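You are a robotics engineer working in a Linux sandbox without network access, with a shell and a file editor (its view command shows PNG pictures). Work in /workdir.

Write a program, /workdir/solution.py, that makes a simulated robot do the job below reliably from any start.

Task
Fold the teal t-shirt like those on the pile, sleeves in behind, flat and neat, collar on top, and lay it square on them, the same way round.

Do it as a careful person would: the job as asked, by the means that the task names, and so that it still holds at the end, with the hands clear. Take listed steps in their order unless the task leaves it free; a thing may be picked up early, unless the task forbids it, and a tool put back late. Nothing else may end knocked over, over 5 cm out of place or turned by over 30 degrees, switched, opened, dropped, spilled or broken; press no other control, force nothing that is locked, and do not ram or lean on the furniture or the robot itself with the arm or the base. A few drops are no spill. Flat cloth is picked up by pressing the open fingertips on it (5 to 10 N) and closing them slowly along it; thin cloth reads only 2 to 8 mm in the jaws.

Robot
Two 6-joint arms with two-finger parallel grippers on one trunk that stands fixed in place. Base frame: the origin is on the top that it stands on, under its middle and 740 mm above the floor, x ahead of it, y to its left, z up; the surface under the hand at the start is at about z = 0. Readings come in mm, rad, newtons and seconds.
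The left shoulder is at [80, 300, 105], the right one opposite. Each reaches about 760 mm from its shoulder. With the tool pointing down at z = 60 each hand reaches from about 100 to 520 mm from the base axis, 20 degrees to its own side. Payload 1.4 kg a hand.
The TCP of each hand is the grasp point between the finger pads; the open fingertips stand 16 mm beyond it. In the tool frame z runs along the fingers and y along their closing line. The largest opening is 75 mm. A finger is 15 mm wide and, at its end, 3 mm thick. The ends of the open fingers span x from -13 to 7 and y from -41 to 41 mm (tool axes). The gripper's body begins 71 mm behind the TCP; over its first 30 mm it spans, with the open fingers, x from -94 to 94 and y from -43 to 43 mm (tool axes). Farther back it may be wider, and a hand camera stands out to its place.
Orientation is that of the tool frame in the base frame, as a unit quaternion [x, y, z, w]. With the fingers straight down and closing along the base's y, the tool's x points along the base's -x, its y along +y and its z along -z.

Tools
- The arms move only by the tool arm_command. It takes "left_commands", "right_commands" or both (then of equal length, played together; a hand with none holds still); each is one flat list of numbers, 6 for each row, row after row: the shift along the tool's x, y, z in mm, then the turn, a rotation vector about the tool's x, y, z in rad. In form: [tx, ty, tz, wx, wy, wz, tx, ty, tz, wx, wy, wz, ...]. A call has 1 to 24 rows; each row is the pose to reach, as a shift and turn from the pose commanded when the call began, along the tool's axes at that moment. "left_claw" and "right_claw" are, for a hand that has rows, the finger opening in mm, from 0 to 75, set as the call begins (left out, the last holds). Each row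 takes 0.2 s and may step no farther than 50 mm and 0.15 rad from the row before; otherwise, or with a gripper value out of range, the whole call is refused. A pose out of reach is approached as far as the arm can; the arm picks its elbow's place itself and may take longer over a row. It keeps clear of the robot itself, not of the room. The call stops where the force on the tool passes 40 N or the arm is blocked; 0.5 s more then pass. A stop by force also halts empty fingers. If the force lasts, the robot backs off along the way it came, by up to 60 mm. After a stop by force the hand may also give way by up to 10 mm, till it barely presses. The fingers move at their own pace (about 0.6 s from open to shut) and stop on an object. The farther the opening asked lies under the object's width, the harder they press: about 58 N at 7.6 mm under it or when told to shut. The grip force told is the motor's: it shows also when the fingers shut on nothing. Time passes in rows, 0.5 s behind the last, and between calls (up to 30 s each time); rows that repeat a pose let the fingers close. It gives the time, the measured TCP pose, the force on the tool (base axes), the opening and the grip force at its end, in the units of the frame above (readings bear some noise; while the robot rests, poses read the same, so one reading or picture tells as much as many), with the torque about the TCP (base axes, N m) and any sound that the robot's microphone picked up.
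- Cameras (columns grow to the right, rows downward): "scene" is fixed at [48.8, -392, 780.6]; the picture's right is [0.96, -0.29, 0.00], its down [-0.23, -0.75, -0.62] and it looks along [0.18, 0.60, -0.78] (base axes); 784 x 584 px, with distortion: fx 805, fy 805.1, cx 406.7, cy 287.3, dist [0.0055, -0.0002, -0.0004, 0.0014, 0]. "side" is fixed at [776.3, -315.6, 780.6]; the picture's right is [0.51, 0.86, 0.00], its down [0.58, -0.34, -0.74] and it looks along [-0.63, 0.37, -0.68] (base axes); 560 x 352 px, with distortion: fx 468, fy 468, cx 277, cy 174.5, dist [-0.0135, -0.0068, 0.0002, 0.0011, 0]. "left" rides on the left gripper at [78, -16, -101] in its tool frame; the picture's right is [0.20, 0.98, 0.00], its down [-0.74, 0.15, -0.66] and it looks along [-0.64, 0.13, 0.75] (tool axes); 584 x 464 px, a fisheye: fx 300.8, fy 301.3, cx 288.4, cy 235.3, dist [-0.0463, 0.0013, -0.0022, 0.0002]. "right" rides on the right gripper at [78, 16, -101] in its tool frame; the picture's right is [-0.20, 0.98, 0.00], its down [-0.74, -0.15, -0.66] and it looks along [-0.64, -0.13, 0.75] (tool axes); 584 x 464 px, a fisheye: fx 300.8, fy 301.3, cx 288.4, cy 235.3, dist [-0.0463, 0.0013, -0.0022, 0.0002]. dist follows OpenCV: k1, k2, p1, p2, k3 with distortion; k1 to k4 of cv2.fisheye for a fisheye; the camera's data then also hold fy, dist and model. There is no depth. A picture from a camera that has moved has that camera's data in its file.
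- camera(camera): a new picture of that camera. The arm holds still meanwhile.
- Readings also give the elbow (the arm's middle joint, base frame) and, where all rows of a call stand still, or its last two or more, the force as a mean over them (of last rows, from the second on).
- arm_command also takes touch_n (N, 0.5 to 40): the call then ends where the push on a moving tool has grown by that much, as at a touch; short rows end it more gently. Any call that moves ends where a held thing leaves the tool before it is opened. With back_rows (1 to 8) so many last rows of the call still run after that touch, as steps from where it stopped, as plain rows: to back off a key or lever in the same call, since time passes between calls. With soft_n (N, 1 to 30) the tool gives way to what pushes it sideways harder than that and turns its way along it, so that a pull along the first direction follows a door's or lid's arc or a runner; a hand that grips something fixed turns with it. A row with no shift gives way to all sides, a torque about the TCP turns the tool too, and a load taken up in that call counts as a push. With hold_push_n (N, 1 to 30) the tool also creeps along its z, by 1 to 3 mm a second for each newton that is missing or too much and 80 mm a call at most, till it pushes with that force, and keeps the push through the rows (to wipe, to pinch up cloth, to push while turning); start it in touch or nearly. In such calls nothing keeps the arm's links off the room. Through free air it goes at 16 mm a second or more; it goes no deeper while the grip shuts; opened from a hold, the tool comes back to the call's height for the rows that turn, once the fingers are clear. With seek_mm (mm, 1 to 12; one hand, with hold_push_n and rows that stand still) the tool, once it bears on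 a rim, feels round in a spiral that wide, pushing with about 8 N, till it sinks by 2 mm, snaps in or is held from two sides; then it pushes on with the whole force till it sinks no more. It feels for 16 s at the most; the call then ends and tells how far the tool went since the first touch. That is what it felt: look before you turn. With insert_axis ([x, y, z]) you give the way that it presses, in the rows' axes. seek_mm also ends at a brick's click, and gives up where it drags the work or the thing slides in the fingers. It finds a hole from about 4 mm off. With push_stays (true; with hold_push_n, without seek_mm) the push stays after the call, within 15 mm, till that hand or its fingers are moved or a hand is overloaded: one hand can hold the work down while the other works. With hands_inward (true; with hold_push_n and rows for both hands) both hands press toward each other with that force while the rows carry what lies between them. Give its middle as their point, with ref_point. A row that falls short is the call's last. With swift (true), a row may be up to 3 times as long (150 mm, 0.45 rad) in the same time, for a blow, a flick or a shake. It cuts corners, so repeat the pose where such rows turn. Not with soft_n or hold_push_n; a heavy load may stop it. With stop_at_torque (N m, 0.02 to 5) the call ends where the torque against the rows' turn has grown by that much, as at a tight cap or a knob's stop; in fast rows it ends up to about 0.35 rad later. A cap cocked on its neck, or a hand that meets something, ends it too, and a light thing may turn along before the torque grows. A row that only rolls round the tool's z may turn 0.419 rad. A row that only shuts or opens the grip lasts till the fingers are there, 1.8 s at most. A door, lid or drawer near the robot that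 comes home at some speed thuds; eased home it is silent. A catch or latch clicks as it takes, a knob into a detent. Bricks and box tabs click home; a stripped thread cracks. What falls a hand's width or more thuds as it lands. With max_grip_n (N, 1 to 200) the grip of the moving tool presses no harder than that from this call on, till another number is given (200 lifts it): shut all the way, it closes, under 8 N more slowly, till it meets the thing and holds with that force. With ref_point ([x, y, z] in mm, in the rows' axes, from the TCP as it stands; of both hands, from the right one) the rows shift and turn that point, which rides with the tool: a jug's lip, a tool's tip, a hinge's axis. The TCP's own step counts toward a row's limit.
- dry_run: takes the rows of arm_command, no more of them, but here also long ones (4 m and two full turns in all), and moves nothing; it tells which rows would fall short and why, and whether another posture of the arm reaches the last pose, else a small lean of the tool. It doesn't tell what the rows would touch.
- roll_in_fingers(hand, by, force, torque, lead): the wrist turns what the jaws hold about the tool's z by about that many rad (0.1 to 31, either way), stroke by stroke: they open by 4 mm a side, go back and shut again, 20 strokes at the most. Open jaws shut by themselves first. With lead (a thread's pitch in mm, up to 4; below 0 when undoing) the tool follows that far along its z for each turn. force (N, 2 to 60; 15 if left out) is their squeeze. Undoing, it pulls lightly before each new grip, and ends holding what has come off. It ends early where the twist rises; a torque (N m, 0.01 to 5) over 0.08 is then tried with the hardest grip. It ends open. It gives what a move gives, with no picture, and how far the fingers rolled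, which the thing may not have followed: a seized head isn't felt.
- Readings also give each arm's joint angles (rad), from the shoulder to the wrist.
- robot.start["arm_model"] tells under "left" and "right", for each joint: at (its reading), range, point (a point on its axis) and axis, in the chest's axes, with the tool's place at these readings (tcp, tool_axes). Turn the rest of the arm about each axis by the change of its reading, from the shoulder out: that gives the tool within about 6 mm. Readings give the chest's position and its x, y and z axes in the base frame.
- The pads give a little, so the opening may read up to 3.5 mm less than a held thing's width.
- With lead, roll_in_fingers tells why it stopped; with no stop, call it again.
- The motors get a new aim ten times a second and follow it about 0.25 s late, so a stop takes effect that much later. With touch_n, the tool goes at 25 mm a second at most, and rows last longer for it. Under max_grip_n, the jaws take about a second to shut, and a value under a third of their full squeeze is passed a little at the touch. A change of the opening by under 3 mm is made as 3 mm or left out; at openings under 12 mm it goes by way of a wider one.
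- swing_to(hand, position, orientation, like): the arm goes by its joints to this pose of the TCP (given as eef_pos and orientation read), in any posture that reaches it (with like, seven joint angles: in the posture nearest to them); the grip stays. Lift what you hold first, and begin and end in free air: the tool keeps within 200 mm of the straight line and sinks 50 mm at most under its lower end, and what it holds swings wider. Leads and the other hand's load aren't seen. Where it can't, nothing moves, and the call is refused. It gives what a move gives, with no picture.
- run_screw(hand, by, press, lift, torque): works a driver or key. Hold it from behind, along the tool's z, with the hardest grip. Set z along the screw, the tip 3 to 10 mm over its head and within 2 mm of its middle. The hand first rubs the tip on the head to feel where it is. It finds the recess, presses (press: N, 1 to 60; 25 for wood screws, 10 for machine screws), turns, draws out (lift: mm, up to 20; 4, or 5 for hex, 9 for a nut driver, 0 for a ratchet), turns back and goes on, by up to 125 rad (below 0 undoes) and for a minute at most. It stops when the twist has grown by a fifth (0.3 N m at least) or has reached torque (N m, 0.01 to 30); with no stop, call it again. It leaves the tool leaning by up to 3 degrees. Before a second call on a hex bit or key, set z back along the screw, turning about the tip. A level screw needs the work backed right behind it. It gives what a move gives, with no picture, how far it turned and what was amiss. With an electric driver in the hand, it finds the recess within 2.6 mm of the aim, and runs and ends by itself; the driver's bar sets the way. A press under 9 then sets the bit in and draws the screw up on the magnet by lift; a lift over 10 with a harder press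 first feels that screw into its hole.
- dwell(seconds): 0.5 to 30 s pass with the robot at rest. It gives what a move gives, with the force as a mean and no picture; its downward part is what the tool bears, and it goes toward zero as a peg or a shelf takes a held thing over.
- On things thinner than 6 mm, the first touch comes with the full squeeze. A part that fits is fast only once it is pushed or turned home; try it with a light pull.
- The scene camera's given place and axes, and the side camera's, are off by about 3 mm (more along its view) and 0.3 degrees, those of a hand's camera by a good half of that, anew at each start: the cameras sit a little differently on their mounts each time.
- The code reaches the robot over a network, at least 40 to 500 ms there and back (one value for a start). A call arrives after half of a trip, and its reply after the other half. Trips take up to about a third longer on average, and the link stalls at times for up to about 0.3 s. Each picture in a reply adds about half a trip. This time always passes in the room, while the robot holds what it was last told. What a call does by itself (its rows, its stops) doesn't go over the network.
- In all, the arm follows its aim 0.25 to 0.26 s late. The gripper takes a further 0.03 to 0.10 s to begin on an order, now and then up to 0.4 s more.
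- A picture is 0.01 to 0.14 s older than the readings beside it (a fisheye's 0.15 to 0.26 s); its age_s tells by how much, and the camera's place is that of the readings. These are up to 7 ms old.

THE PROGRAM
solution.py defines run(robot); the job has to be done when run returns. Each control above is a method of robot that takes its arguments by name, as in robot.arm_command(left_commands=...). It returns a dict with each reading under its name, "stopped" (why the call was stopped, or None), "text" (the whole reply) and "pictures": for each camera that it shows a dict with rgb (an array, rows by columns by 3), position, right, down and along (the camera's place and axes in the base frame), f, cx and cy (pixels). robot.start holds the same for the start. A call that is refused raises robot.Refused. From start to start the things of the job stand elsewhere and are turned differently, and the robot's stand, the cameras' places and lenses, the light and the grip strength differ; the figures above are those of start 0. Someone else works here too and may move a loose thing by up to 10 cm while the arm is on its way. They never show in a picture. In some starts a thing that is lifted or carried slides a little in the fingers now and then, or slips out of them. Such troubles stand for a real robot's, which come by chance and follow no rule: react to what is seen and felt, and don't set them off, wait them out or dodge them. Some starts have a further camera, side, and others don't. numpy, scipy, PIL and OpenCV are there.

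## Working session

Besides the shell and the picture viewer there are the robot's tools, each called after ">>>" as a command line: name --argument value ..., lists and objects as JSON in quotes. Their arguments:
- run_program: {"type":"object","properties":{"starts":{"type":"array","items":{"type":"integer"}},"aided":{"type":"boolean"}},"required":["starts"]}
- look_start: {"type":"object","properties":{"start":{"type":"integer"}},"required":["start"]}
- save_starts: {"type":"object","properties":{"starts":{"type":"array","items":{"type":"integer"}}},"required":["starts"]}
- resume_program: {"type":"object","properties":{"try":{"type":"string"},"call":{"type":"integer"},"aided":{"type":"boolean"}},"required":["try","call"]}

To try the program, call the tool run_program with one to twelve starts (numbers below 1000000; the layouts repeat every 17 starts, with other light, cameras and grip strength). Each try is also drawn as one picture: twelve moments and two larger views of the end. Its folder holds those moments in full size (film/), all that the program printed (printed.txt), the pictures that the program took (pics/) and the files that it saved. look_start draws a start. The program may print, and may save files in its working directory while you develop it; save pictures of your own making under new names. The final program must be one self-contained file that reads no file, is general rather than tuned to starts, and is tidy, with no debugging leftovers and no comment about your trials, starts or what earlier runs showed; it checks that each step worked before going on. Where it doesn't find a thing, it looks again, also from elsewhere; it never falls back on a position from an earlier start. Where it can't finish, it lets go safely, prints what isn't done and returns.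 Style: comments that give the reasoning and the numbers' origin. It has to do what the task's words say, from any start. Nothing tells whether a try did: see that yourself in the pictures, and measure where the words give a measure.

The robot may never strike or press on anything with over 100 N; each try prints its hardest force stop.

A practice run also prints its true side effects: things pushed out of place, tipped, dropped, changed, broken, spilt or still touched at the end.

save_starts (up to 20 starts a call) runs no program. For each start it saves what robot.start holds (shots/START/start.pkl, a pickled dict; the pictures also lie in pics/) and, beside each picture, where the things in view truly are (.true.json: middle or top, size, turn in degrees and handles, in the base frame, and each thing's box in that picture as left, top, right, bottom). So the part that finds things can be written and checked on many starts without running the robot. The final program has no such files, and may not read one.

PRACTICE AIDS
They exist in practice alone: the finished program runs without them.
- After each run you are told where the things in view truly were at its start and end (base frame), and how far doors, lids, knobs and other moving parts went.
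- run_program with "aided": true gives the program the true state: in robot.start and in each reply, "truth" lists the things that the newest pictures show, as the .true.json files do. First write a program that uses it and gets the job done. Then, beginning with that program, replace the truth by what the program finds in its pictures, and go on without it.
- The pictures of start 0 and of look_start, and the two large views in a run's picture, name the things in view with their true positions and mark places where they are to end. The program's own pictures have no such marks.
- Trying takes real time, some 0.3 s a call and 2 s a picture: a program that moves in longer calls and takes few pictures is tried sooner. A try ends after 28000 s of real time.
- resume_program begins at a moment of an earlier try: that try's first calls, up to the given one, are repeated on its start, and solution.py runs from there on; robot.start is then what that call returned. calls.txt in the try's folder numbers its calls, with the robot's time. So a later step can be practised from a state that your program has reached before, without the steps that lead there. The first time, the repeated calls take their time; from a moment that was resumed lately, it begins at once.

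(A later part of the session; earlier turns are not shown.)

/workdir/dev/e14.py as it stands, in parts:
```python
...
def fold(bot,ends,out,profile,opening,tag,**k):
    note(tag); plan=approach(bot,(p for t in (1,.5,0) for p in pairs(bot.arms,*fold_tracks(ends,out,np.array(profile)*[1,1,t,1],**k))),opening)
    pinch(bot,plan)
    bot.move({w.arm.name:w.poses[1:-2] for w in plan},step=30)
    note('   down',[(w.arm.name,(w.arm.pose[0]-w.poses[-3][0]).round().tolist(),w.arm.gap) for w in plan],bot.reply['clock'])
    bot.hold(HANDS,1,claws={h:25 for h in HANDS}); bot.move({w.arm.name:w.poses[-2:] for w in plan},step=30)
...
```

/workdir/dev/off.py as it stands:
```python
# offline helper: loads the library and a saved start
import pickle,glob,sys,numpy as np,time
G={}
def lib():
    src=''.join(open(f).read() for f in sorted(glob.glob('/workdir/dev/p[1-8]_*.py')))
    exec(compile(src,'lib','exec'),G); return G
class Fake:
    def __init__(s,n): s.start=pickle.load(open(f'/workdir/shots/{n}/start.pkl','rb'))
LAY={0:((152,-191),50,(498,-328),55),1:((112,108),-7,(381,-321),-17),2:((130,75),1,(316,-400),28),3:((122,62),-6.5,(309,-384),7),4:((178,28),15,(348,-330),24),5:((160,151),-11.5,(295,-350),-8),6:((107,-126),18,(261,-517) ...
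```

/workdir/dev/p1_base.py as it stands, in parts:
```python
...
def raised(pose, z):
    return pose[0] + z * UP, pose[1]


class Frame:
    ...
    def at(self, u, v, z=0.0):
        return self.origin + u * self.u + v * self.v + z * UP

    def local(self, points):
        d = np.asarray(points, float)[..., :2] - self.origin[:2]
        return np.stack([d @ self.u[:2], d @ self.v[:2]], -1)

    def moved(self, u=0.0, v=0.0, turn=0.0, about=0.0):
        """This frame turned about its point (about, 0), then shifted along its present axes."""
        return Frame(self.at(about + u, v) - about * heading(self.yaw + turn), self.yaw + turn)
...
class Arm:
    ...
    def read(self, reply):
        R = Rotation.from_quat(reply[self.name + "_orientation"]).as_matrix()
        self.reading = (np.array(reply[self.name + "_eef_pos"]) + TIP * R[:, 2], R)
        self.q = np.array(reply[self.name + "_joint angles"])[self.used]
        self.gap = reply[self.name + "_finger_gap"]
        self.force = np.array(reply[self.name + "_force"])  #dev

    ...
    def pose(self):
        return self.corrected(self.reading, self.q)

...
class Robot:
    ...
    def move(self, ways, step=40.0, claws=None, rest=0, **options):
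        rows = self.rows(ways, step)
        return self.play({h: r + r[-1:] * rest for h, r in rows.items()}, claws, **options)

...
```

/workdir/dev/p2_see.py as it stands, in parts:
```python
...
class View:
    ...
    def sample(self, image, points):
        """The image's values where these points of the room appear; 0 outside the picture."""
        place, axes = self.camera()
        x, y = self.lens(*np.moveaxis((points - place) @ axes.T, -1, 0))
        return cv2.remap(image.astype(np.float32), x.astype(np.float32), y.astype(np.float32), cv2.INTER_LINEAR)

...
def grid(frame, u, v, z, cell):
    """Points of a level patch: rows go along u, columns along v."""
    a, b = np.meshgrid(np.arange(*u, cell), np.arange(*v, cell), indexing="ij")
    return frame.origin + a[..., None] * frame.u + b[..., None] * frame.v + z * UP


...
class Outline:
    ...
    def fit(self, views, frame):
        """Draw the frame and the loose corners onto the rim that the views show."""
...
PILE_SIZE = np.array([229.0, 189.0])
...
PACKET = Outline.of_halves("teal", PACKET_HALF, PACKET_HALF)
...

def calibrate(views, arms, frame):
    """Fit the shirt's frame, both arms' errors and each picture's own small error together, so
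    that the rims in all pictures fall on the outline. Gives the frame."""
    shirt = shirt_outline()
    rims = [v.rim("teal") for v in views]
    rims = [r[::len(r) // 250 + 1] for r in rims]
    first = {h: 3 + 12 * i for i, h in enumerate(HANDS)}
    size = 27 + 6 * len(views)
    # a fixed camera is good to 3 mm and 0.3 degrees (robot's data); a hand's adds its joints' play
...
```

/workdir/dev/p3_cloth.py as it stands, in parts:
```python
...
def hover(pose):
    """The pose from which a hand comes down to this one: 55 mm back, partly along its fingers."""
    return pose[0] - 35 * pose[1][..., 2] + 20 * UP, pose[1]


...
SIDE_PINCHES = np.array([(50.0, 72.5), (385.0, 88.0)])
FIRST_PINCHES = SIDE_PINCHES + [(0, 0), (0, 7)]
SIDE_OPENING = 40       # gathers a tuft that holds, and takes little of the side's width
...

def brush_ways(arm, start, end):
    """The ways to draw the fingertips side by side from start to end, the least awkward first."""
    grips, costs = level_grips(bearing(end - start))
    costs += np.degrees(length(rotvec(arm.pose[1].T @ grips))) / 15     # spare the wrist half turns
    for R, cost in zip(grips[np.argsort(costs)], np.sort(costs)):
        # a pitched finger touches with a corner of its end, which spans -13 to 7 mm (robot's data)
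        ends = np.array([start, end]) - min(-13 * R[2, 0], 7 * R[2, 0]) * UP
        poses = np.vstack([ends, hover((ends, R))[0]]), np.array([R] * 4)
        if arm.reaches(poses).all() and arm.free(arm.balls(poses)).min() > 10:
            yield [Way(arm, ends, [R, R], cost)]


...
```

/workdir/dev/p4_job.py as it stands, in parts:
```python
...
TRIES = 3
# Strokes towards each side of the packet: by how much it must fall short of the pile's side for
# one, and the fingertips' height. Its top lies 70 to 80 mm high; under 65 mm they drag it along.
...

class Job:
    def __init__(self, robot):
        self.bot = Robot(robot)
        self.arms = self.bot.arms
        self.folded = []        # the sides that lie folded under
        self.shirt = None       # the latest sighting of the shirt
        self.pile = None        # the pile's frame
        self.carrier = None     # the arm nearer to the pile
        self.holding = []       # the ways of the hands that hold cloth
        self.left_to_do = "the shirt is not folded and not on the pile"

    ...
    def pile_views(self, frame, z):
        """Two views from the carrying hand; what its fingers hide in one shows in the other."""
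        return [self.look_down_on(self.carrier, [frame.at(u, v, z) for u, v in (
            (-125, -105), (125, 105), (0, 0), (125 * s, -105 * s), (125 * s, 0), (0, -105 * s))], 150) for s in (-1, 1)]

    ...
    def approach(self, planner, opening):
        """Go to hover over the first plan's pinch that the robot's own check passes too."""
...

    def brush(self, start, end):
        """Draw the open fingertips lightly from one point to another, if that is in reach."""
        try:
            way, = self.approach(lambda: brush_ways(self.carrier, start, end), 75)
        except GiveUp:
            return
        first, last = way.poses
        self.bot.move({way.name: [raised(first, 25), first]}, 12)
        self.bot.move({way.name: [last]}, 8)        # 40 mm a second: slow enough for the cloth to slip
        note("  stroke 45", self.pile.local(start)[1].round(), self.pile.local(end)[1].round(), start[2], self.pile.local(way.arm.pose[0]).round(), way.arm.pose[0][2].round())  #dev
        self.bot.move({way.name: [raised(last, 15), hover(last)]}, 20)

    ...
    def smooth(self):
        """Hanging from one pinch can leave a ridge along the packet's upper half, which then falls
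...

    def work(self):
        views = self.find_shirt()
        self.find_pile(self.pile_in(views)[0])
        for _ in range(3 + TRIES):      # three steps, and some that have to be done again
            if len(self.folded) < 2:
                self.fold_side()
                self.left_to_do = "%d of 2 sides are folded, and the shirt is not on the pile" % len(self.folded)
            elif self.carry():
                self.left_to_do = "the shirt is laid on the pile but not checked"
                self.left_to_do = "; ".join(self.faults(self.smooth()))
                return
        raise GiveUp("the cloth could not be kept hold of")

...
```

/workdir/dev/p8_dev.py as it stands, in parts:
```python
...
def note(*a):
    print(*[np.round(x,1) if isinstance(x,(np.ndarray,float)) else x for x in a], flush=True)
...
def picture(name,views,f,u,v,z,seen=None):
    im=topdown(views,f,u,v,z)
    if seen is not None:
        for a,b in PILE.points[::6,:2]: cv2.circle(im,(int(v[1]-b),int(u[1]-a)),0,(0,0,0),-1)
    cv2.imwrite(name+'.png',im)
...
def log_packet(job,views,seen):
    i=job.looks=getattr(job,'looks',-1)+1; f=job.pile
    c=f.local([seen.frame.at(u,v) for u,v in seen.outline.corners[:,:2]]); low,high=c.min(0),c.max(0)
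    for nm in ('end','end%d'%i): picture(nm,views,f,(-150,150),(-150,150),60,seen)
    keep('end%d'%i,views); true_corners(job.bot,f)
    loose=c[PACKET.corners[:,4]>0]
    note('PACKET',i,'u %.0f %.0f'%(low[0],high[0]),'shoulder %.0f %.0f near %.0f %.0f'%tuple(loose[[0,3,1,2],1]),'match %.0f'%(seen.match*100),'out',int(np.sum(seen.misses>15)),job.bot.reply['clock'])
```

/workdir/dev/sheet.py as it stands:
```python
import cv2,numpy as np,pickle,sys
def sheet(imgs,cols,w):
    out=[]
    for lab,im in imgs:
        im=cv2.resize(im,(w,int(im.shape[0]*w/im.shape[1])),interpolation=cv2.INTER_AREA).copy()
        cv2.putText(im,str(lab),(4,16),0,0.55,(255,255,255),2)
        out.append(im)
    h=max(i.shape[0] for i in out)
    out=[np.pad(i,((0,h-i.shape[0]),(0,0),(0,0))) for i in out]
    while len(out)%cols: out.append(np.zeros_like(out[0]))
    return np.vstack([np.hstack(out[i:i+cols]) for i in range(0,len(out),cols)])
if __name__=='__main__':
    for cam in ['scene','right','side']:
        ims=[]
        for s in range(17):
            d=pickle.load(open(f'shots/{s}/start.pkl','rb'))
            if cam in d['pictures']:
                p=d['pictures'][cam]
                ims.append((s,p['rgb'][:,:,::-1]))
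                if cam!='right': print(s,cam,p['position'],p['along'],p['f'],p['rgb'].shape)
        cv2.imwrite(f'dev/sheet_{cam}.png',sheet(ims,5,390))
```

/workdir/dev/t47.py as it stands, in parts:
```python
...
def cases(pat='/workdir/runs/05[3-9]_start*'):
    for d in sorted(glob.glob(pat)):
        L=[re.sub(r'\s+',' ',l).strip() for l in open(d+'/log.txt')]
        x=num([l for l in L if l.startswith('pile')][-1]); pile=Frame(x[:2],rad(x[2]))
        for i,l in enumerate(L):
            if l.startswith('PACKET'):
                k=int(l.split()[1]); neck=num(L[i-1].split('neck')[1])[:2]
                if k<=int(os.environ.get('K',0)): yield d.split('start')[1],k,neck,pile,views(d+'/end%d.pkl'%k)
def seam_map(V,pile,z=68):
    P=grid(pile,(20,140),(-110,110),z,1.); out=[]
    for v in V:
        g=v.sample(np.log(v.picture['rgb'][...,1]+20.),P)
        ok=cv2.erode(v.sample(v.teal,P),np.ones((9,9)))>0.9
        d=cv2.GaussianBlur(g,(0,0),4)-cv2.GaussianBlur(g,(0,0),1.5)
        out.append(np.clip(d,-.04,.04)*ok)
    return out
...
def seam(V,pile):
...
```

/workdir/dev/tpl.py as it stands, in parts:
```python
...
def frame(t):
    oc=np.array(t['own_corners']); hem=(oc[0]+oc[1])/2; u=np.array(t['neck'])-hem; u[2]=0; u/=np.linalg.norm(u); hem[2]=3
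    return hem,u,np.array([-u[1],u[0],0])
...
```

View /workdir/dev/v.png

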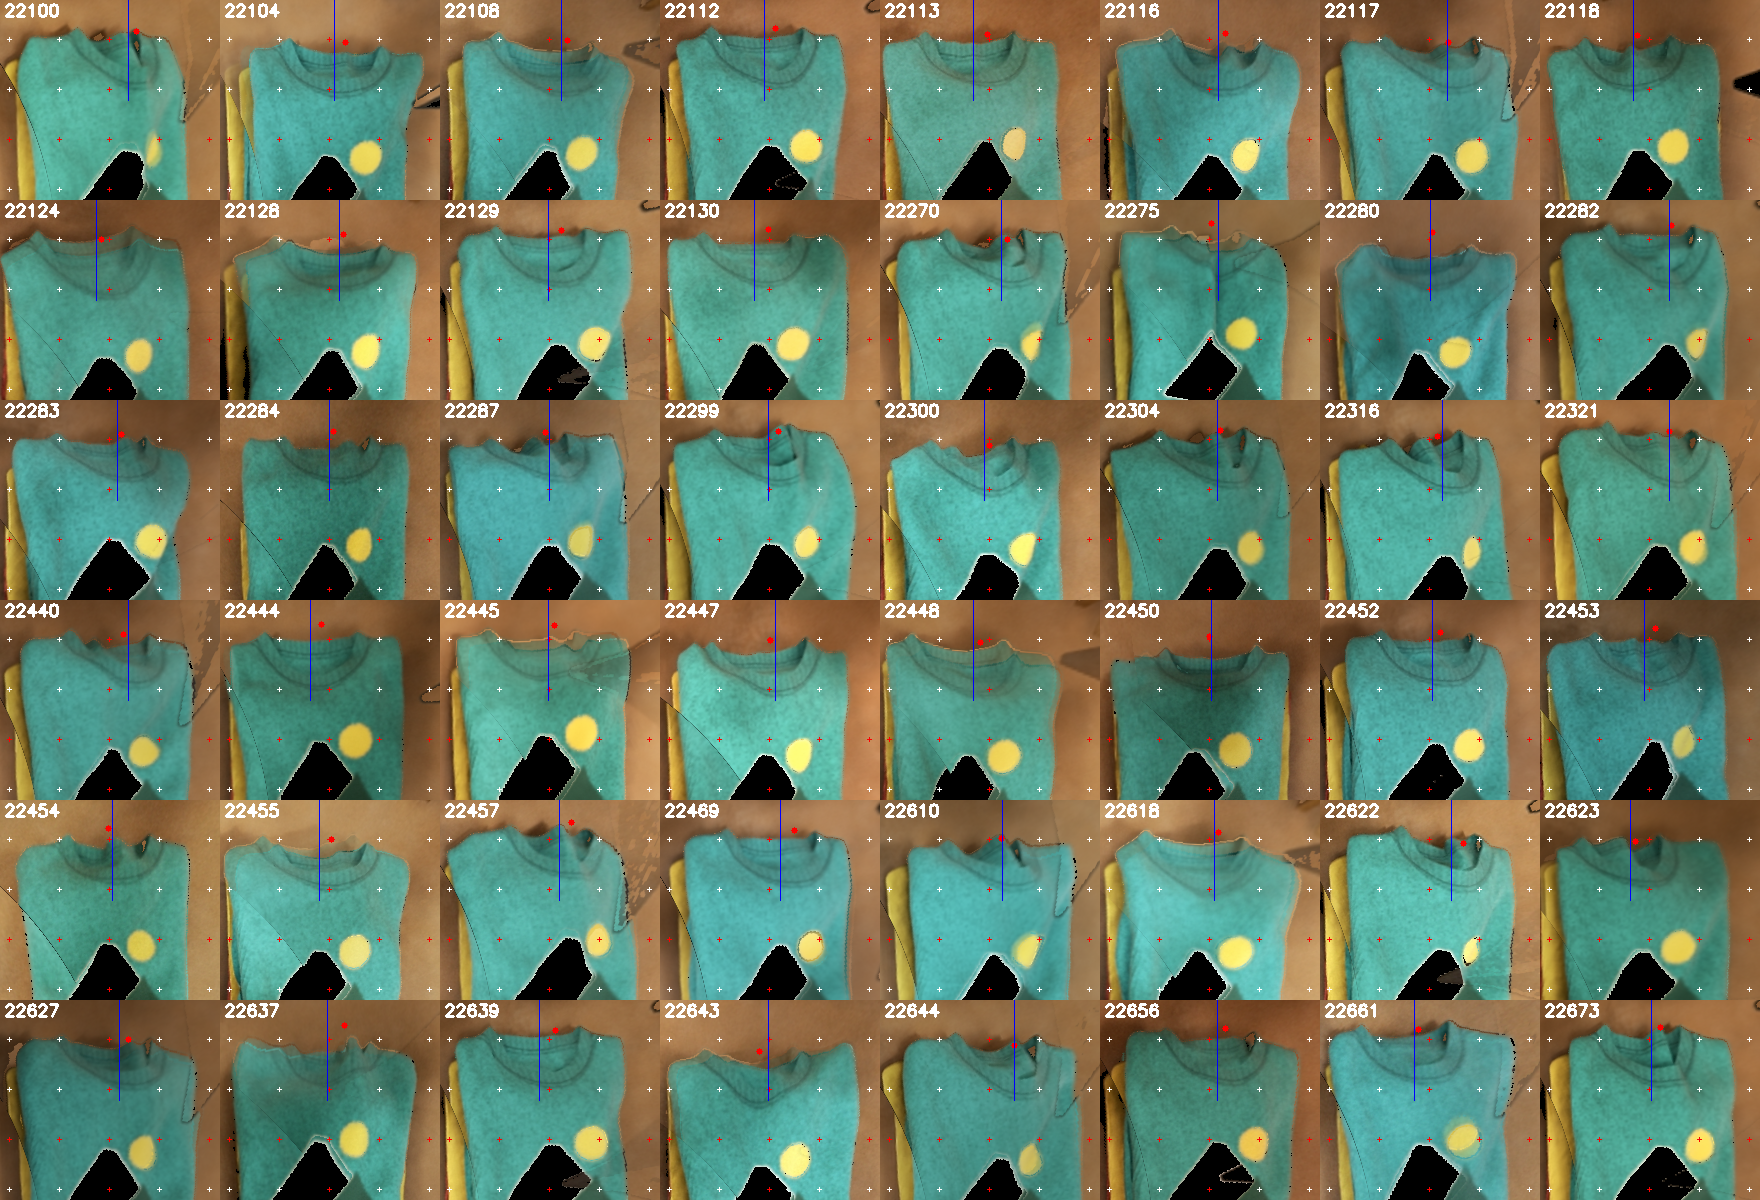

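```bash
cd /workdir/dev; cat > t48.py <<'E'
from t47 import *
import t47
C=list(cases()); old=t47.seam_map
for z in (56,60,64,68):
    t47.seam_map=lambda V,p:old(V,p,z)
    R=np.array([(neck[1],*seam(V,pile)[:2],*seam(V,pile)[2]) for n,k,neck,pile,V in C])
    print(z,'bias %.1f sd %.1f'%((R[:,0]-R[:,1]).mean(),(R[:,0]-R[:,1]).std()),'score %.1f min %.1f'%(R[:,2].mean(),R[:,2].min()),'views differ %.1f +- %.1f'%(np.median(R[:,3]-R[:,4]),np.median(abs(R[:,3]-R[:,4]))))
print('turned',np.sort([seam(V,pile.moved(turn=np.pi))[1] for n,k,neck,pile,V in C]).round(1))
t=time.time(); seam(C[0][4],C[0][3]); print(time.time()-t)
E
python3 t48.py
```

```text
56 bias 1.4 sd 7.4 score 5.3 min 3.5 views differ 1.0 +- 4.0
60 bias -0.9 sd 7.0 score 5.3 min 3.5 views differ 1.0 +- 3.5
64 bias -3.2 sd 6.6 score 5.2 min 3.6 views differ 2.0 +- 4.0
68 bias -5.4 sd 6.3 score 5.2 min 3.5 views differ 2.5 +- 5.0
turned [2.1 2.4 2.5 2.6 2.6 2.6 2.6 2.7 2.8 2.8 2.8 2.9 2.9 2.9 2.9 2.9 3.  3.
 3.  3.  3.  3.  3.  3.1 3.1 3.1 3.1 3.2 3.2 3.2 3.2 3.2 3.3 3.4 3.4 3.4
 3.4 3.4 3.4 3.5 3.5 3.5 3.6 3.7 3.8 3.8 3.9 4. ]
0.19000744819641113
```

```bash
cd /workdir/dev; cat > t49.py <<'E'
from t47 import *
C=list(cases())
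def seam2(V,pile,shapes,s1=1.5,s2=4,clip=.04,z=61,u=(20,130),th=2):
    points=grid(pile,u,(-100,101),z,1.); total=0
    t=np.linspace(-1.25,1.25,80); seams=[]
    for depth,half,skew in shapes:
        line=np.c_[60+half*np.sin(t),8+depth*(1-np.cos(t))+skew*np.sin(t)]
        T=cv2.polylines(np.zeros((60,121),'f4'),[line.round().astype('i4')],False,1,th); seams.append(T/T.sum())
    for v in V:
        g=v.sample(np.log(v.picture['rgb'][...,1]+20.),points)
        ok=cv2.erode(v.sample(v.teal,points),np.ones((9,9)))>0.9
        d=np.clip(cv2.GaussianBlur(g,(0,0),s2)-cv2.GaussianBlur(g,(0,0),s1),-clip,clip)*ok
        total=total+np.max([cv2.matchTemplate(d,T,cv2.TM_CCORR).max(0) for T in seams],0)
    return np.argmax(total)-40,total.max()*100
S=list(product((38,50,62),(46,53,60),(-8,0,8)))
for name,kw in dict(base={},sharp=dict(s1=1,s2=2.5),clip=dict(clip=.02),clip8=dict(clip=.08),thin=dict(th=1),soft=dict(s1=2,s2=5),noskew=dict(shapes=list(product((38,50,62),(46,53,60),(0,))))).items():
    kw={'shapes':S,**kw}
    R=np.array([(neck[1],*seam2(V,pile,**kw),seam2(V,pile.moved(turn=np.pi),**kw)[1]) for n,k,neck,pile,V in C])
    print(name,'bias %.1f sd %.1f'%((R[:,0]-R[:,1]).mean(),(R[:,0]-R[:,1]).std()),np.sort(R[:,2])[[0,1,2,5,24]].round(1),np.sort(R[:,3])[[24,-6,-3,-2,-1]].round(1))
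E
python3 t49.py
```

```text
base bias -1.7 sd 6.6 [3.7 3.7 3.8 4.1 5.3] [3.  3.5 3.7 3.9 3.9]
sharp bias -1.5 sd 6.5 [2.7 2.7 2.9 3.  3.9] [2.3 2.6 2.7 2.7 2.8]
clip bias -1.9 sd 6.8 [2.1 2.1 2.3 2.4 3. ] [1.7 2.  2.1 2.2 2.5]
clip8 bias -1.3 sd 6.4 [4.5 4.6 4.6 5.  6.6] [4.6 5.3 5.5 5.8 6. ]
thin bias -1.3 sd 6.6 [3.8 4.2 4.2 4.4 5.8] [3.6 4.1 4.3 4.4 4.6]
soft bias -1.8 sd 6.6 [3.9 3.9 4.1 4.4 5.8] [3.3 3.8 4.  4.1 4.5]
noskew bias 3.4 sd 7.4 [2.8 3.1 3.2 3.5 4.6] [2.6 3.1 3.4 3.7 3.9]
```

```bash
cd /workdir/dev; python3 - <<'E'
s=open('p2_see.py').read()
s=s.replace('''def calibrate(views, arms, frame):''','''def find_collar(views, pile):
    """The v of the collar's middle on the packet, or None. The collar's rim is too wavy to tell
    that, but its seam shows as a dark U, about 100 mm wide and 35 deep, some 60 mm high."""
    points, t = grid(pile, (20, 130), (-100, 101), 60, 1.0), np.linspace(-1.25, 1.25, 80)
    seams = [np.c_[60 + half * np.sin(t), 8 + depth * (1 - np.cos(t)) + skew * np.sin(t)]
             for half, depth, skew in product((46, 53, 60), (38, 50, 62), (-8, 0, 8))]
    seams = [cv2.polylines(np.zeros((60, 121), np.float32), [s.round().astype(np.int32)], False, 1, 2) for s in seams]
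    scores = 0.0
    for view in views:
        light = view.sample(np.log(view.picture["rgb"][..., 1] + 20.0), points)
        dark = np.clip(cv2.GaussianBlur(light, (0, 0), 4) - cv2.GaussianBlur(light, (0, 0), 1.5), -0.04, 0.04)
        dark *= cv2.erode(view.sample(view.teal, points), np.ones((9, 9))) > 0.9
        scores += np.max([cv2.matchTemplate(dark, s / s.sum(), cv2.TM_CCORR).max(0) for s in seams], 0) / len(views)
    return float(np.argmax(scores) - 40) if scores.max() > 0.014 else None      # the seam is 2 to 3 % darker


def calibrate(views, arms, frame):''')
open('p2_see.py','w').write(s)
s=open('p4_job.py').read()
a=s.index("    def brush(self"); b=s.index("    def work(self):")
s=s[:a]+'''    def nudge(self, start, end):
        """Set the open fingertips on the packet and draw its top along, if that is in reach."""
        try:
            way, = self.approach(lambda: nudges(self.carrier, start, end), 75)
        except GiveUp:
            return
        first, last = way.poses
        self.bot.move({way.name: [raised(first, 30), first]}, 12)
        self.bot.move({way.name: [last]}, 6, rest=1)
        note("  stroke 45", self.pile.local(start)[1].round(), self.pile.local(end)[1].round(), self.pile.local(end - start + self.pile.origin)[1].round(), self.pile.local(way.arm.pose[0]).round(), way.arm.pose[0][2].round(), way.arm.force)  #dev
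        self.bot.move({way.name: [raised(last, 25), hover(raised(last, 10))]}, 15)

    def packet(self):
        """Look at the folded shirt on the pile. Gives its sighting and the v of its collar."""
        views = self.pile_views(self.pile, 52)
        seen = PACKET.fit(views, self.pile)
        log_packet(self, views, seen)  #dev
        return seen, find_collar(views, self.pile)

    def straighten(self):
        """Hanging from one pinch can roll the packet's top to one side, where it stands up in a
        ridge. The collar shows that: draw it back to the middle, which pulls the ridge out."""
        seen, collar = self.packet()
        for _ in range(TRIES):
            if collar is None or abs(collar) < NUDGE_OFF or seen.match < 0.6:
                break
            start = collar - 35 * np.sign(collar)       # on the other side of the collar than the ridge
            end = start - np.clip(collar, -20, 20)
            self.nudge(*(self.pile.at(45, v, NUDGE_Z) for v in (start, end)))
            seen, collar = self.packet()
        return seen, collar

    def faults(self, seen, collar):
        """Print the packet's measures. Gives what is amiss by those of a neat fold."""
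        corners = self.pile.local([seen.frame.at(u, v) for u, v in seen.outline.corners[:, :2]])
        low, high = corners.min(0), corners.max(0)
        edges = abs(np.r_[high - PILE_SIZE / 2, low + PILE_SIZE / 2]).max()
        collar = np.nan if collar is None else abs(collar - (low[1] + high[1]) / 2)
        print("The packet measures %.0f by %.0f mm (the pile %.0f by %.0f)." % (*(high - low), *PILE_SIZE),
              "Its edges are within %.0f mm of the pile's, its collar %.0f mm off its middle." % (edges, collar))
        checks = [(seen.match > 0.6, "the shirt does not lie as a smooth, square packet on the pile"),
                  (abs(high - low - PILE_SIZE).max() < 25, "the packet's size is over 25 mm from the pile's"),
                  (edges < 25, "an edge is over 25 mm from the pile's"),
                  (collar < 25, "the collar does not show in the middle"),
                  (np.mean(seen.misses > 15) < 0.03, "cloth sticks out of the packet")]
        return [fault for good, fault in checks if not good]

'''+s[b:]
s=s.replace("self.faults(self.smooth())","self.faults(*self.straighten())")
a=s.index("# Strokes towards"); b=s.index("\n\nclass Job")
s=s[:a]+"NUDGE_Z, NUDGE_OFF = 56, 8\n"+s[b:]
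open('p4_job.py','w').write(s)
s=open('p3_cloth.py').read().replace('def brush_ways','def nudges').replace("[(0, 0), (0, 7)]","[(0, 0), (0, 5)]"); open('p3_cloth.py','w').write(s)
s=open('p8_dev.py').read().replace("job.bot.reply['clock'])","job.bot.reply['clock'],'seam',find_collar(views,f))"); open('p8_dev.py','w').write(s)
s=open('pk.py').read().replace("            out.append(","            t+=' seam '+w[-1] if w[-2]=='seam' else ''\n            out.append("); open('pk.py','w').write(s)
E
cat > e35.py <<'E'
def vary(n):
    k=n//17%2
    globals()['NUDGE_Z']=[54,59][k]
    note('variant',NUDGE_Z)
E
sh mk.sh e35; python3 - <<'E'
import sys; sys.path.insert(0,'/workdir/dev')
from t47 import *
R=np.array([(neck[1],find_collar(V,pile) or 0,find_collar(V,pile) is None) for n,k,neck,pile,V in cases()]); print((R[:,0]-R[:,1]).mean(),(R[:,0]-R[:,1]).std(),R[:,2].sum(),np.sort(R[:,1]))
print([(17*k+l) for k,l in [(1340,0),(1341,0),(1342,0),(1343,0),(1340,12),(1341,12),(1342,12),(1343,12),(1340,13),(1341,1),(1340,4),(1341,14)]])
E
```

```text
built
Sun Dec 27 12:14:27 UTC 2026
-1.1041666666666667 6.605678060493782 0.0 [-32. -29. -27. -25. -23. -22. -21. -20. -19. -16. -16. -15. -15. -15.
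 -15. -13. -12. -12. -11.  -9.  -9.  -9.  -7.  -5.  -5.  -4.  -4.  -3.
  -3.  -2.  -1.   0.   0.   0.   1.   1.   1.   2.   6.   8.   9.  11.
  12.  12.  15.  15.  17.  20.]
[22780, 22797, 22814, 22831, 22792, 22809, 22826, 22843, 22793, 22798, 22784, 22811]
```

>>> run_program --starts '[22780,22797,22814,22831,22792,22809,22826,22843,22793,22798,22784,22811]' --aided true

```text
start 22780: the program ran to its end; ended at 130 s after 75 calls; force stops 0; side effects: none; picture: runs/057_start22780/film.png
truly, at the start (base frame, mm): teal t-shirt middle [302.0, -14.0, 2.0], its own corners (two of the hem, then the upper outer ends) [[25.0, -83.0, 2.0], [279.0, -299.0, 2.0], [568.0, -90.0, 3.0], [183.0, 236.0, 3.0]], the middle of its top edge [433.0, 140.0, 2.0], 100% lying open; folded yellow t-shirt middle [498.0, -328.0, 31.0], turned -35.0 degrees; folded red t-shirt middle [507.0, -318.0, 10.0], turned -37.0 degrees; starch tin middle [177.0, 559.0, 159.0], turned -45.0 degrees
truly, at the end (base frame, mm): teal t-shirt middle [494.0, -336.0, 57.0], its own corners (two of the hem, then the upper outer ends) [[514.0, -281.0, 46.0], [528.0, -287.0, 45.0], [483.0, -255.0, 50.0], [562.0, -304.0, 64.0]], the middle of its top edge [562.0, -247.0, 43.0], 26% lying open; starch tin middle [177.0, 559.0, 159.0], turned -45.0 degrees; folded yellow t-shirt middle [498.0, -328.0, 31.0], turned -35.0 degrees; folded red t-shirt middle [507.0, -318.0, 10.0], turned -37.0 degrees; soap tin middle [85.0, 651.0, 139.0], turned -45.0 degrees

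start 22797: the program ran to its end; ended at 119 s after 66 calls; force stops 0; side effects: none; picture: runs/057_start22797/film.png
truly, at the start (base frame, mm): teal t-shirt middle [302.0, -14.0, 2.0], its own corners (two of the hem, then the upper outer ends) [[25.0, -83.0, 2.0], [279.0, -299.0, 2.0], [568.0, -90.0, 3.0], [183.0, 236.0, 3.0]], the middle of its top edge [433.0, 140.0, 2.0], 100% lying open; folded yellow t-shirt middle [498.0, -328.0, 31.0], turned -35.0 degrees; folded red t-shirt middle [507.0, -318.0, 10.0], turned -37.0 degrees
truly, at the end (base frame, mm): teal t-shirt middle [497.0, -327.0, 59.0], its own corners (two of the hem, then the upper outer ends) [[521.0, -264.0, 51.0], [523.0, -280.0, 58.0], [473.0, -236.0, 58.0], [557.0, -283.0, 55.0]], the middle of its top edge [562.0, -230.0, 36.0], 25% lying open; starch tin middle [177.0, 559.0, 159.0], turned -45.0 degrees; folded yellow t-shirt middle [498.0, -328.0, 31.0], turned -35.0 degrees; folded red t-shirt middle [507.0, -318.0, 10.0], turned -37.0 degrees; soap tin middle [85.0, 651.0, 139.0], turned -45.0 degrees

start 22814: the program ran to its end; ended at 159 s after 93 calls; force stops 0; side effects: none; picture: runs/057_start22814/film.png
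truly, at the start (base frame, mm): teal t-shirt middle [302.0, -14.0, 2.0], its own corners (two of the hem, then the upper outer ends) [[25.0, -83.0, 2.0], [279.0, -299.0, 2.0], [568.0, -90.0, 3.0], [183.0, 236.0, 3.0]], the middle of its top edge [433.0, 140.0, 2.0], 100% lying open; folded yellow t-shirt middle [498.0, -328.0, 31.0], turned -35.0 degrees; folded red t-shirt middle [507.0, -318.0, 10.0], turned -37.0 degrees; starch tin middle [177.0, 559.0, 159.0], turned -45.0 degrees
truly, at the end (base frame, mm): teal t-shirt middle [500.0, -334.0, 56.0], its own corners (two of the hem, then the upper outer ends) [[531.0, -258.0, 51.0], [521.0, -283.0, 59.0], [517.0, -238.0, 49.0], [572.0, -322.0, 66.0]], the middle of its top edge [547.0, -236.0, 43.0], 26% lying open; starch tin middle [177.0, 559.0, 159.0], turned -45.0 degrees; folded yellow t-shirt middle [498.0, -328.0, 31.0], turned -35.0 degrees; folded red t-shirt middle [507.0, -318.0, 10.0], turned -37.0 degrees; soap tin middle [85.0, 651.0, 139.0], turned -45.0 degrees

start 22831: the program ran to its end; ended at 118 s after 66 calls; force stops 0; side effects: none; picture: runs/057_start22831/film.png
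truly, at the start (base frame, mm): teal t-shirt middle [302.0, -14.0, 2.0], its own corners (two of the hem, then the upper outer ends) [[25.0, -83.0, 2.0], [279.0, -299.0, 2.0], [568.0, -90.0, 3.0], [183.0, 236.0, 3.0]], the middle of its top edge [433.0, 140.0, 2.0], 100% lying open; folded yellow t-shirt middle [498.0, -328.0, 31.0], turned -35.0 degrees; folded red t-shirt middle [507.0, -318.0, 10.0], turned -37.0 degrees; starch tin middle [177.0, 559.0, 159.0], turned -45.0 degrees
truly, at the end (base frame, mm): teal t-shirt middle [498.0, -339.0, 57.0], its own corners (two of the hem, then the upper outer ends) [[536.0, -273.0, 52.0], [525.0, -266.0, 63.0], [492.0, -250.0, 58.0], [573.0, -312.0, 59.0]], the middle of its top edge [557.0, -252.0, 43.0], 26% lying open; starch tin middle [177.0, 559.0, 159.0], turned -45.0 degrees; folded yellow t-shirt middle [498.0, -328.0, 31.0], turned -35.0 degrees; folded red t-shirt middle [507.0, -318.0, 10.0], turned -37.0 degrees; soap tin middle [85.0, 651.0, 139.0], turned -45.0 degrees

start 22792: the program ran to its end; ended at 137 s after 74 calls; force stops 0; side effects: none; picture: runs/057_start22792/film.png
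truly, at the start (base frame, mm): teal t-shirt middle [280.0, -7.0, 2.0], its own corners (two of the hem, then the upper outer ends) [[13.0, -108.0, 2.0], [290.0, -292.0, 2.0], [553.0, -51.0, 3.0], [133.0, 228.0, 3.0]], the middle of its top edge [392.0, 162.0, 2.0], 100% lying open; folded yellow t-shirt middle [421.0, -280.0, 31.0], turned -24.0 degrees; folded red t-shirt middle [431.0, -273.0, 10.0], turned -27.0 degrees
truly, at the end (base frame, mm): teal t-shirt middle [417.0, -293.0, 57.0], its own corners (two of the hem, then the upper outer ends) [[454.0, -253.0, 52.0], [437.0, -236.0, 47.0], [387.0, -210.0, 43.0], [498.0, -252.0, 55.0]], the middle of its top edge [475.0, -182.0, 43.0], 27% lying open; folded yellow t-shirt middle [421.0, -280.0, 31.0], turned -24.0 degrees; folded red t-shirt middle [431.0, -273.0, 10.0], turned -27.0 degrees

start 22809: the program ran to its end; ended at 155 s after 92 calls; force stops 0; side effects: none; picture: runs/057_start22809/film.png
truly, at the start (base frame, mm): teal t-shirt middle [280.0, -7.0, 2.0], its own corners (two of the hem, then the upper outer ends) [[13.0, -108.0, 2.0], [290.0, -292.0, 2.0], [553.0, -51.0, 3.0], [133.0, 228.0, 3.0]], the middle of its top edge [392.0, 162.0, 2.0], 100% lying open; folded yellow t-shirt middle [421.0, -280.0, 31.0], turned -24.0 degrees; folded red t-shirt middle [431.0, -273.0, 10.0], turned -27.0 degrees
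truly, at the end (base frame, mm): teal t-shirt middle [421.0, -293.0, 56.0], its own corners (two of the hem, then the upper outer ends) [[439.0, -220.0, 46.0], [448.0, -222.0, 49.0], [392.0, -201.0, 57.0], [494.0, -265.0, 58.0]], the middle of its top edge [479.0, -191.0, 43.0], 26% lying open; folded yellow t-shirt middle [421.0, -280.0, 31.0], turned -24.0 degrees; folded red t-shirt middle [431.0, -273.0, 10.0], turned -27.0 degrees; soap tin middle [85.0, 651.0, 139.0], turned -45.0 degrees

start 22826: the program ran to its end; ended at 105 s after 65 calls; force stops 0; side effects: none; picture: runs/057_start22826/film.png
truly, at the start (base frame, mm): teal t-shirt middle [280.0, -7.0, 2.0], its own corners (two of the hem, then the upper outer ends) [[13.0, -108.0, 2.0], [290.0, -292.0, 2.0], [553.0, -51.0, 3.0], [133.0, 228.0, 3.0]], the middle of its top edge [392.0, 162.0, 2.0], 100% lying open; folded yellow t-shirt middle [421.0, -280.0, 31.0], turned -24.0 degrees; folded red t-shirt middle [431.0, -273.0, 10.0], turned -27.0 degrees; starch tin middle [177.0, 559.0, 159.0], turned -45.0 degrees
truly, at the end (base frame, mm): teal t-shirt middle [422.0, -291.0, 60.0], its own corners (two of the hem, then the upper outer ends) [[441.0, -250.0, 52.0], [438.0, -234.0, 59.0], [400.0, -226.0, 46.0], [496.0, -252.0, 59.0]], the middle of its top edge [474.0, -179.0, 52.0], 26% lying open; folded yellow t-shirt middle [421.0, -280.0, 31.0], turned -24.0 degrees; folded red t-shirt middle [431.0, -273.0, 10.0], turned -27.0 degrees; starch tin middle [177.0, 559.0, 159.0], turned -45.0 degrees; soap tin middle [85.0, 651.0, 139.0], turned -45.0 degrees

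start 22843: the program ran to its end; ended at 139 s after 92 calls; force stops 0; side effects: none; picture: runs/057_start22843/film.png
truly, at the start (base frame, mm): teal t-shirt middle [280.0, -7.0, 2.0], its own corners (two of the hem, then the upper outer ends) [[13.0, -108.0, 2.0], [290.0, -292.0, 2.0], [553.0, -51.0, 3.0], [133.0, 228.0, 3.0]], the middle of its top edge [392.0, 162.0, 2.0], 100% lying open; folded yellow t-shirt middle [421.0, -280.0, 31.0], turned -24.0 degrees; folded red t-shirt middle [431.0, -273.0, 10.0], turned -27.0 degrees; starch tin middle [177.0, 559.0, 159.0], turned -45.0 degrees
truly, at the end (base frame, mm): teal t-shirt middle [425.0, -289.0, 58.0], its own corners (two of the hem, then the upper outer ends) [[452.0, -225.0, 55.0], [461.0, -227.0, 53.0], [399.0, -206.0, 59.0], [483.0, -235.0, 66.0]], the middle of its top edge [476.0, -188.0, 52.0], 27% lying open; folded yellow t-shirt middle [421.0, -280.0, 31.0], turned -24.0 degrees; folded red t-shirt middle [431.0, -273.0, 10.0], turned -27.0 degrees; starch tin middle [177.0, 559.0, 159.0], turned -45.0 degrees; soap tin middle [85.0, 651.0, 139.0], turned -45.0 degrees

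start 22793: the program ran to its end; ended at 153 s after 83 calls; force stops 0; side effects: none; picture: runs/057_start22793/film.png
truly, at the start (base frame, mm): teal t-shirt middle [337.0, 104.0, 2.0], its own corners (two of the hem, then the upper outer ends) [[53.0, 81.0, 2.0], [269.0, -172.0, 2.0], [588.0, -14.0, 3.0], [261.0, 370.0, 3.0]], the middle of its top edge [491.0, 236.0, 2.0], 100% lying open; folded yellow t-shirt middle [475.0, -335.0, 31.0], turned -13.0 degrees; folded red t-shirt middle [487.0, -330.0, 10.0], turned -16.0 degrees; starch tin middle [177.0, 559.0, 159.0], turned -45.0 degrees
truly, at the end (base frame, mm): teal t-shirt middle [470.0, -340.0, 57.0], its own corners (two of the hem, then the upper outer ends) [[461.0, -263.0, 46.0], [494.0, -269.0, 47.0], [424.0, -261.0, 48.0], [526.0, -276.0, 66.0]], the middle of its top edge [508.0, -235.0, 43.0], 25% lying open; starch tin middle [177.0, 559.0, 159.0], turned -45.0 degrees; folded yellow t-shirt middle [475.0, -335.0, 31.0], turned -13.0 degrees; folded red t-shirt middle [487.0, -330.0, 10.0], turned -16.0 degrees; soap tin middle [85.0, 651.0, 139.0], turned -45.0 degrees

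start 22798: the program ran to its end; ended at 180 s after 93 calls; force stops 0; side effects: none; picture: runs/057_start22798/film.png
truly, at the start (base frame, mm): teal t-shirt middle [342.0, 78.0, 2.0], its own corners (two of the hem, then the upper outer ends) [[134.0, 273.0, 2.0], [91.0, -57.0, 2.0], [423.0, -187.0, 3.0], [489.0, 313.0, 3.0]], the middle of its top edge [543.0, 52.0, 2.0], 100% lying open; folded yellow t-shirt middle [381.0, -321.0, 31.0], turned -107.0 degrees; folded red t-shirt middle [388.0, -331.0, 10.0], turned -109.0 degrees; button tin middle [670.0, -460.0, 146.0], turned -90.0 degrees; starch tin middle [670.0, 520.0, 159.0], turned -90.0 degrees; soap tin middle [670.0, 650.0, 139.0], turned -90.0 degrees
truly, at the end (base frame, mm): teal t-shirt middle [374.0, -311.0, 55.0], its own corners (two of the hem, then the upper outer ends) [[452.0, -323.0, 54.0], [456.0, -323.0, 57.0], [455.0, -288.0, 62.0], [413.0, -376.0, 59.0]], the middle of its top edge [482.0, -309.0, 44.0], 26% lying open; folded yellow t-shirt middle [381.0, -321.0, 31.0], turned -107.0 degrees; folded red t-shirt middle [388.0, -331.0, 10.0], turned -109.0 degrees; button tin middle [670.0, -460.0, 146.0], turned -90.0 degrees; starch tin middle [670.0, 520.0, 159.0], turned -90.0 degrees

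start 22784: the program ran to its end; ended at 117 s after 66 calls; force stops 0; side effects: none; picture: runs/057_start22784/film.png
truly, at the start (base frame, mm): teal t-shirt middle [402.0, 90.0, 2.0], its own corners (two of the hem, then the upper outer ends) [[134.0, 189.0, 2.0], [223.0, -132.0, 2.0], [579.0, -123.0, 3.0], [445.0, 363.0, 3.0]], the middle of its top edge [597.0, 143.0, 2.0], 100% lying open; folded yellow t-shirt middle [348.0, -330.0, 31.0], turned -66.0 degrees; folded red t-shirt middle [360.0, -333.0, 10.0], turned -69.0 degrees; button tin middle [670.0, -460.0, 146.0], turned -90.0 degrees; starch tin middle [670.0, 520.0, 159.0], turned -90.0 degrees; soap tin middle [670.0, 650.0, 139.0], turned -90.0 degrees
truly, at the end (base frame, mm): teal t-shirt middle [345.0, -333.0, 57.0], its own corners (two of the hem, then the upper outer ends) [[395.0, -303.0, 44.0], [402.0, -300.0, 48.0], [382.0, -245.0, 47.0], [419.0, -348.0, 55.0]], the middle of its top edge [454.0, -285.0, 41.0], 25% lying open; folded yellow t-shirt middle [348.0, -330.0, 31.0], turned -66.0 degrees; folded red t-shirt middle [360.0, -333.0, 10.0], turned -69.0 degrees; starch tin middle [670.0, 520.0, 159.0], turned -90.0 degrees

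start 22811: the program ran to its end; ended at 172 s after 93 calls; force stops 0; side effects: none; picture: runs/057_start22811/film.png
truly, at the start (base frame, mm): teal t-shirt middle [392.0, 85.0, 2.0], its own corners (two of the hem, then the upper outer ends) [[231.0, 321.0, 2.0], [117.0, 8.0, 2.0], [413.0, -191.0, 3.0], [586.0, 283.0, 3.0]], the middle of its top edge [582.0, 16.0, 2.0], 100% lying open; folded yellow t-shirt middle [318.0, -377.0, 31.0], turned -98.0 degrees; folded red t-shirt middle [326.0, -393.0, 10.0], turned -100.0 degrees; button tin middle [670.0, -460.0, 146.0], turned -90.0 degrees; starch tin middle [670.0, 520.0, 159.0], turned -90.0 degrees; soap tin middle [670.0, 650.0, 139.0], turned -90.0 degrees
truly, at the end (base frame, mm): teal t-shirt middle [315.0, -377.0, 56.0], its own corners (two of the hem, then the upper outer ends) [[400.0, -347.0, 49.0], [392.0, -377.0, 51.0], [375.0, -333.0, 64.0], [379.0, -415.0, 57.0]], the middle of its top edge [415.0, -411.0, 43.0], 27% lying open; folded yellow t-shirt middle [318.0, -377.0, 31.0], turned -98.0 degrees; folded red t-shirt middle [326.0, -393.0, 10.0], turned -100.0 degrees; button tin middle [670.0, -460.0, 146.0], turned -90.0 degrees; starch tin middle [670.0, 520.0, 159.0], turned -90.0 degrees
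```

```bash
cd /workdir/dev; N=4 COLS=8 python3 pk.py 057; grep -h "stroke" ../runs/057_*/log.txt
```

```text
22780 L0 54 strip ['-65', '-93', '65', '86']
     [92 -78 | 76 -91 top 87 neck -2 seam 8.0]  R-8 [89 -83 | 76 -91 top 81 neck -5 seam 3.0]
22784 L4 54 strip ['-67', '-88', '65', '78']
     [79 -94 | 74 -65 top 81 neck -1 seam 3.0]
22792 L12 54 strip ['-66', '-79', '65', '90']
     [81 -86 | 73 -73 top 80 neck -14 seam -10.0]  L10 [85 -83 | 75 -73 top 77 neck -11 seam -7.0]
22793 L13 54 strip ['-65', '-87', '67', '87']
     [90 -88 | 70 -72 top 84 neck -19 seam -22.0]  L20 [96 -82 | 73 -70 top 84 neck -15 seam -12.0]  L12 [98 -81 | 73 -71 top 83 neck -13 seam -3.0]
22797 L0 59 strip ['-71', '-84', '70', '82']
     [97 -84 | 67 -80 top 84 neck 4 seam -6.0]
22798 L1 59 strip ['-71', '-101', '70', '86']
     [111 -77 | 78 -77 top 77 neck 37 seam 36.0]  R-20 [112 -77 | 78 -76 top 77 neck 37 seam 28.0]  R-20 [112 -77 | 77 -77 top 77 neck 37 seam 36.0]  R-20 [112 -77 | 78 -76 top 77 neck 37 seam 28.0]
22809 L12 59 strip ['-62', '-91', '63', '88']
     [78 -94 | 73 -78 top 77 neck -19 seam -17.0]  L17 [81 -94 | 74 -78 top 77 neck -15 seam -9.0]  L9 [82 -94 | 75 -78 top 77 neck -15 seam -13.0]  L13 [82 -93 | 75 -78 top 77 neck -14 seam -7.0]
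22811 L14 59 strip ['-72', '-92', '73', '90']
     [93 -100 | 74 -79 top 86 neck -17 seam -18.0]  L18 [95 -99 | 73 -78 top 85 neck -16 seam -15.0]  L15 [95 -99 | 74 -78 top 85 neck -16 seam -14.0]  L14 [95 -99 | 74 -77 top 85 neck -16 seam -14.0]
22814 L0 54 strip ['-66', '-94', '68', '88']
     [104 -88 | 66 -84 top 78 neck 14 seam 10.0]  R-10 [101 -88 | 66 -84 top 77 neck 12 seam 12.0]  R-12 [99 -89 | 65 -85 top 77 neck 11 seam 9.0]  R-9 [98 -90 | 64 -85 top 77 neck 11 seam 9.0]
22826 L12 54 strip ['-66', '-85', '69', '90']
     [89 -89 | 67 -86 top 85 neck -6 seam -3.0]
22831 L0 59 strip ['-65', '-90', '64', '86']
     [88 -90 | 71 -82 top 80 neck -4 seam -6.0]
22843 L12 59 strip ['-67', '-91', '66', '92']
     [95 -100 | 66 -87 top 82 neck -14 seam -13.0]  L13 [95 -99 | 66 -87 top 81 neck -12 seam -15.0]  L15 [97 -98 | 70 -86 top 81 neck -12 seam -12.0]  L12 [98 -98 | 69 -85 top 81 neck -11 seam -16.0]
  stroke 45 -27.0 -35.0 -8.0 [ 45. -34.] 58.0 [-2.6  0.6 -0.2]
  stroke 45 25.0 35.0 10.0 [46. 31.] 55.0 [ 5.9 -0.3  3. ]
  stroke 45 13.0 33.0 20.0 [46. 23.] 57.0 [ 3.2 -0.6  2.6]
  stroke 45 23.0 35.0 12.0 [47. 27.] 56.0 [ 3.3 -0.4  2.6]
  stroke 45 1.0 -19.0 -20.0 [ 47. -16.] 62.0 [-0.9 -0.5  0.2]
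  stroke 45 -7.0 -27.0 -20.0 [ 43. -25.] 61.0 [-0.9  0.8 -0.3]
  stroke 45 1.0 -19.0 -20.0 [ 46. -18.] 59.0 [ 1.6 -0.3  0.3]
  stroke 45 18.0 35.0 17.0 [46. 30.] 60.0 [2.2 0.8 0.6]
  stroke 45 26.0 35.0 9.0 [46. 32.] 59.0 [-2.8 -0.7  0.5]
  stroke 45 22.0 35.0 13.0 [45. 31.] 58.0 [ 2.3 -0.8  0.8]
  stroke 45 17.0 35.0 18.0 [46. 34.] 57.0 [ 1.1 -0.3  1. ]
  stroke 45 20.0 35.0 15.0 [45. 35.] 58.0 [ 1.8 -1.   0.2]
  stroke 45 21.0 35.0 14.0 [45. 35.] 58.0 [ 0.6 -1.7  0.3]
  stroke 45 -25.0 -35.0 -10.0 [ 46. -33.] 58.0 [-3.7  0.3 -0.2]
  stroke 45 -23.0 -35.0 -12.0 [ 48. -33.] 58.0 [-6.8  1.  -1.2]
  stroke 45 -26.0 -35.0 -9.0 [ 48. -33.] 60.0 [-10.5   0.   -3.6]
  stroke 45 22.0 35.0 13.0 [44. 32.] 60.0 [2.  0.2 0.9]
  stroke 45 20.0 35.0 15.0 [45. 31.] 58.0 [ 3.  -0.2  1.5]
  stroke 45 23.0 35.0 12.0 [44. 32.] 59.0 [2.3 0.7 1.3]
```

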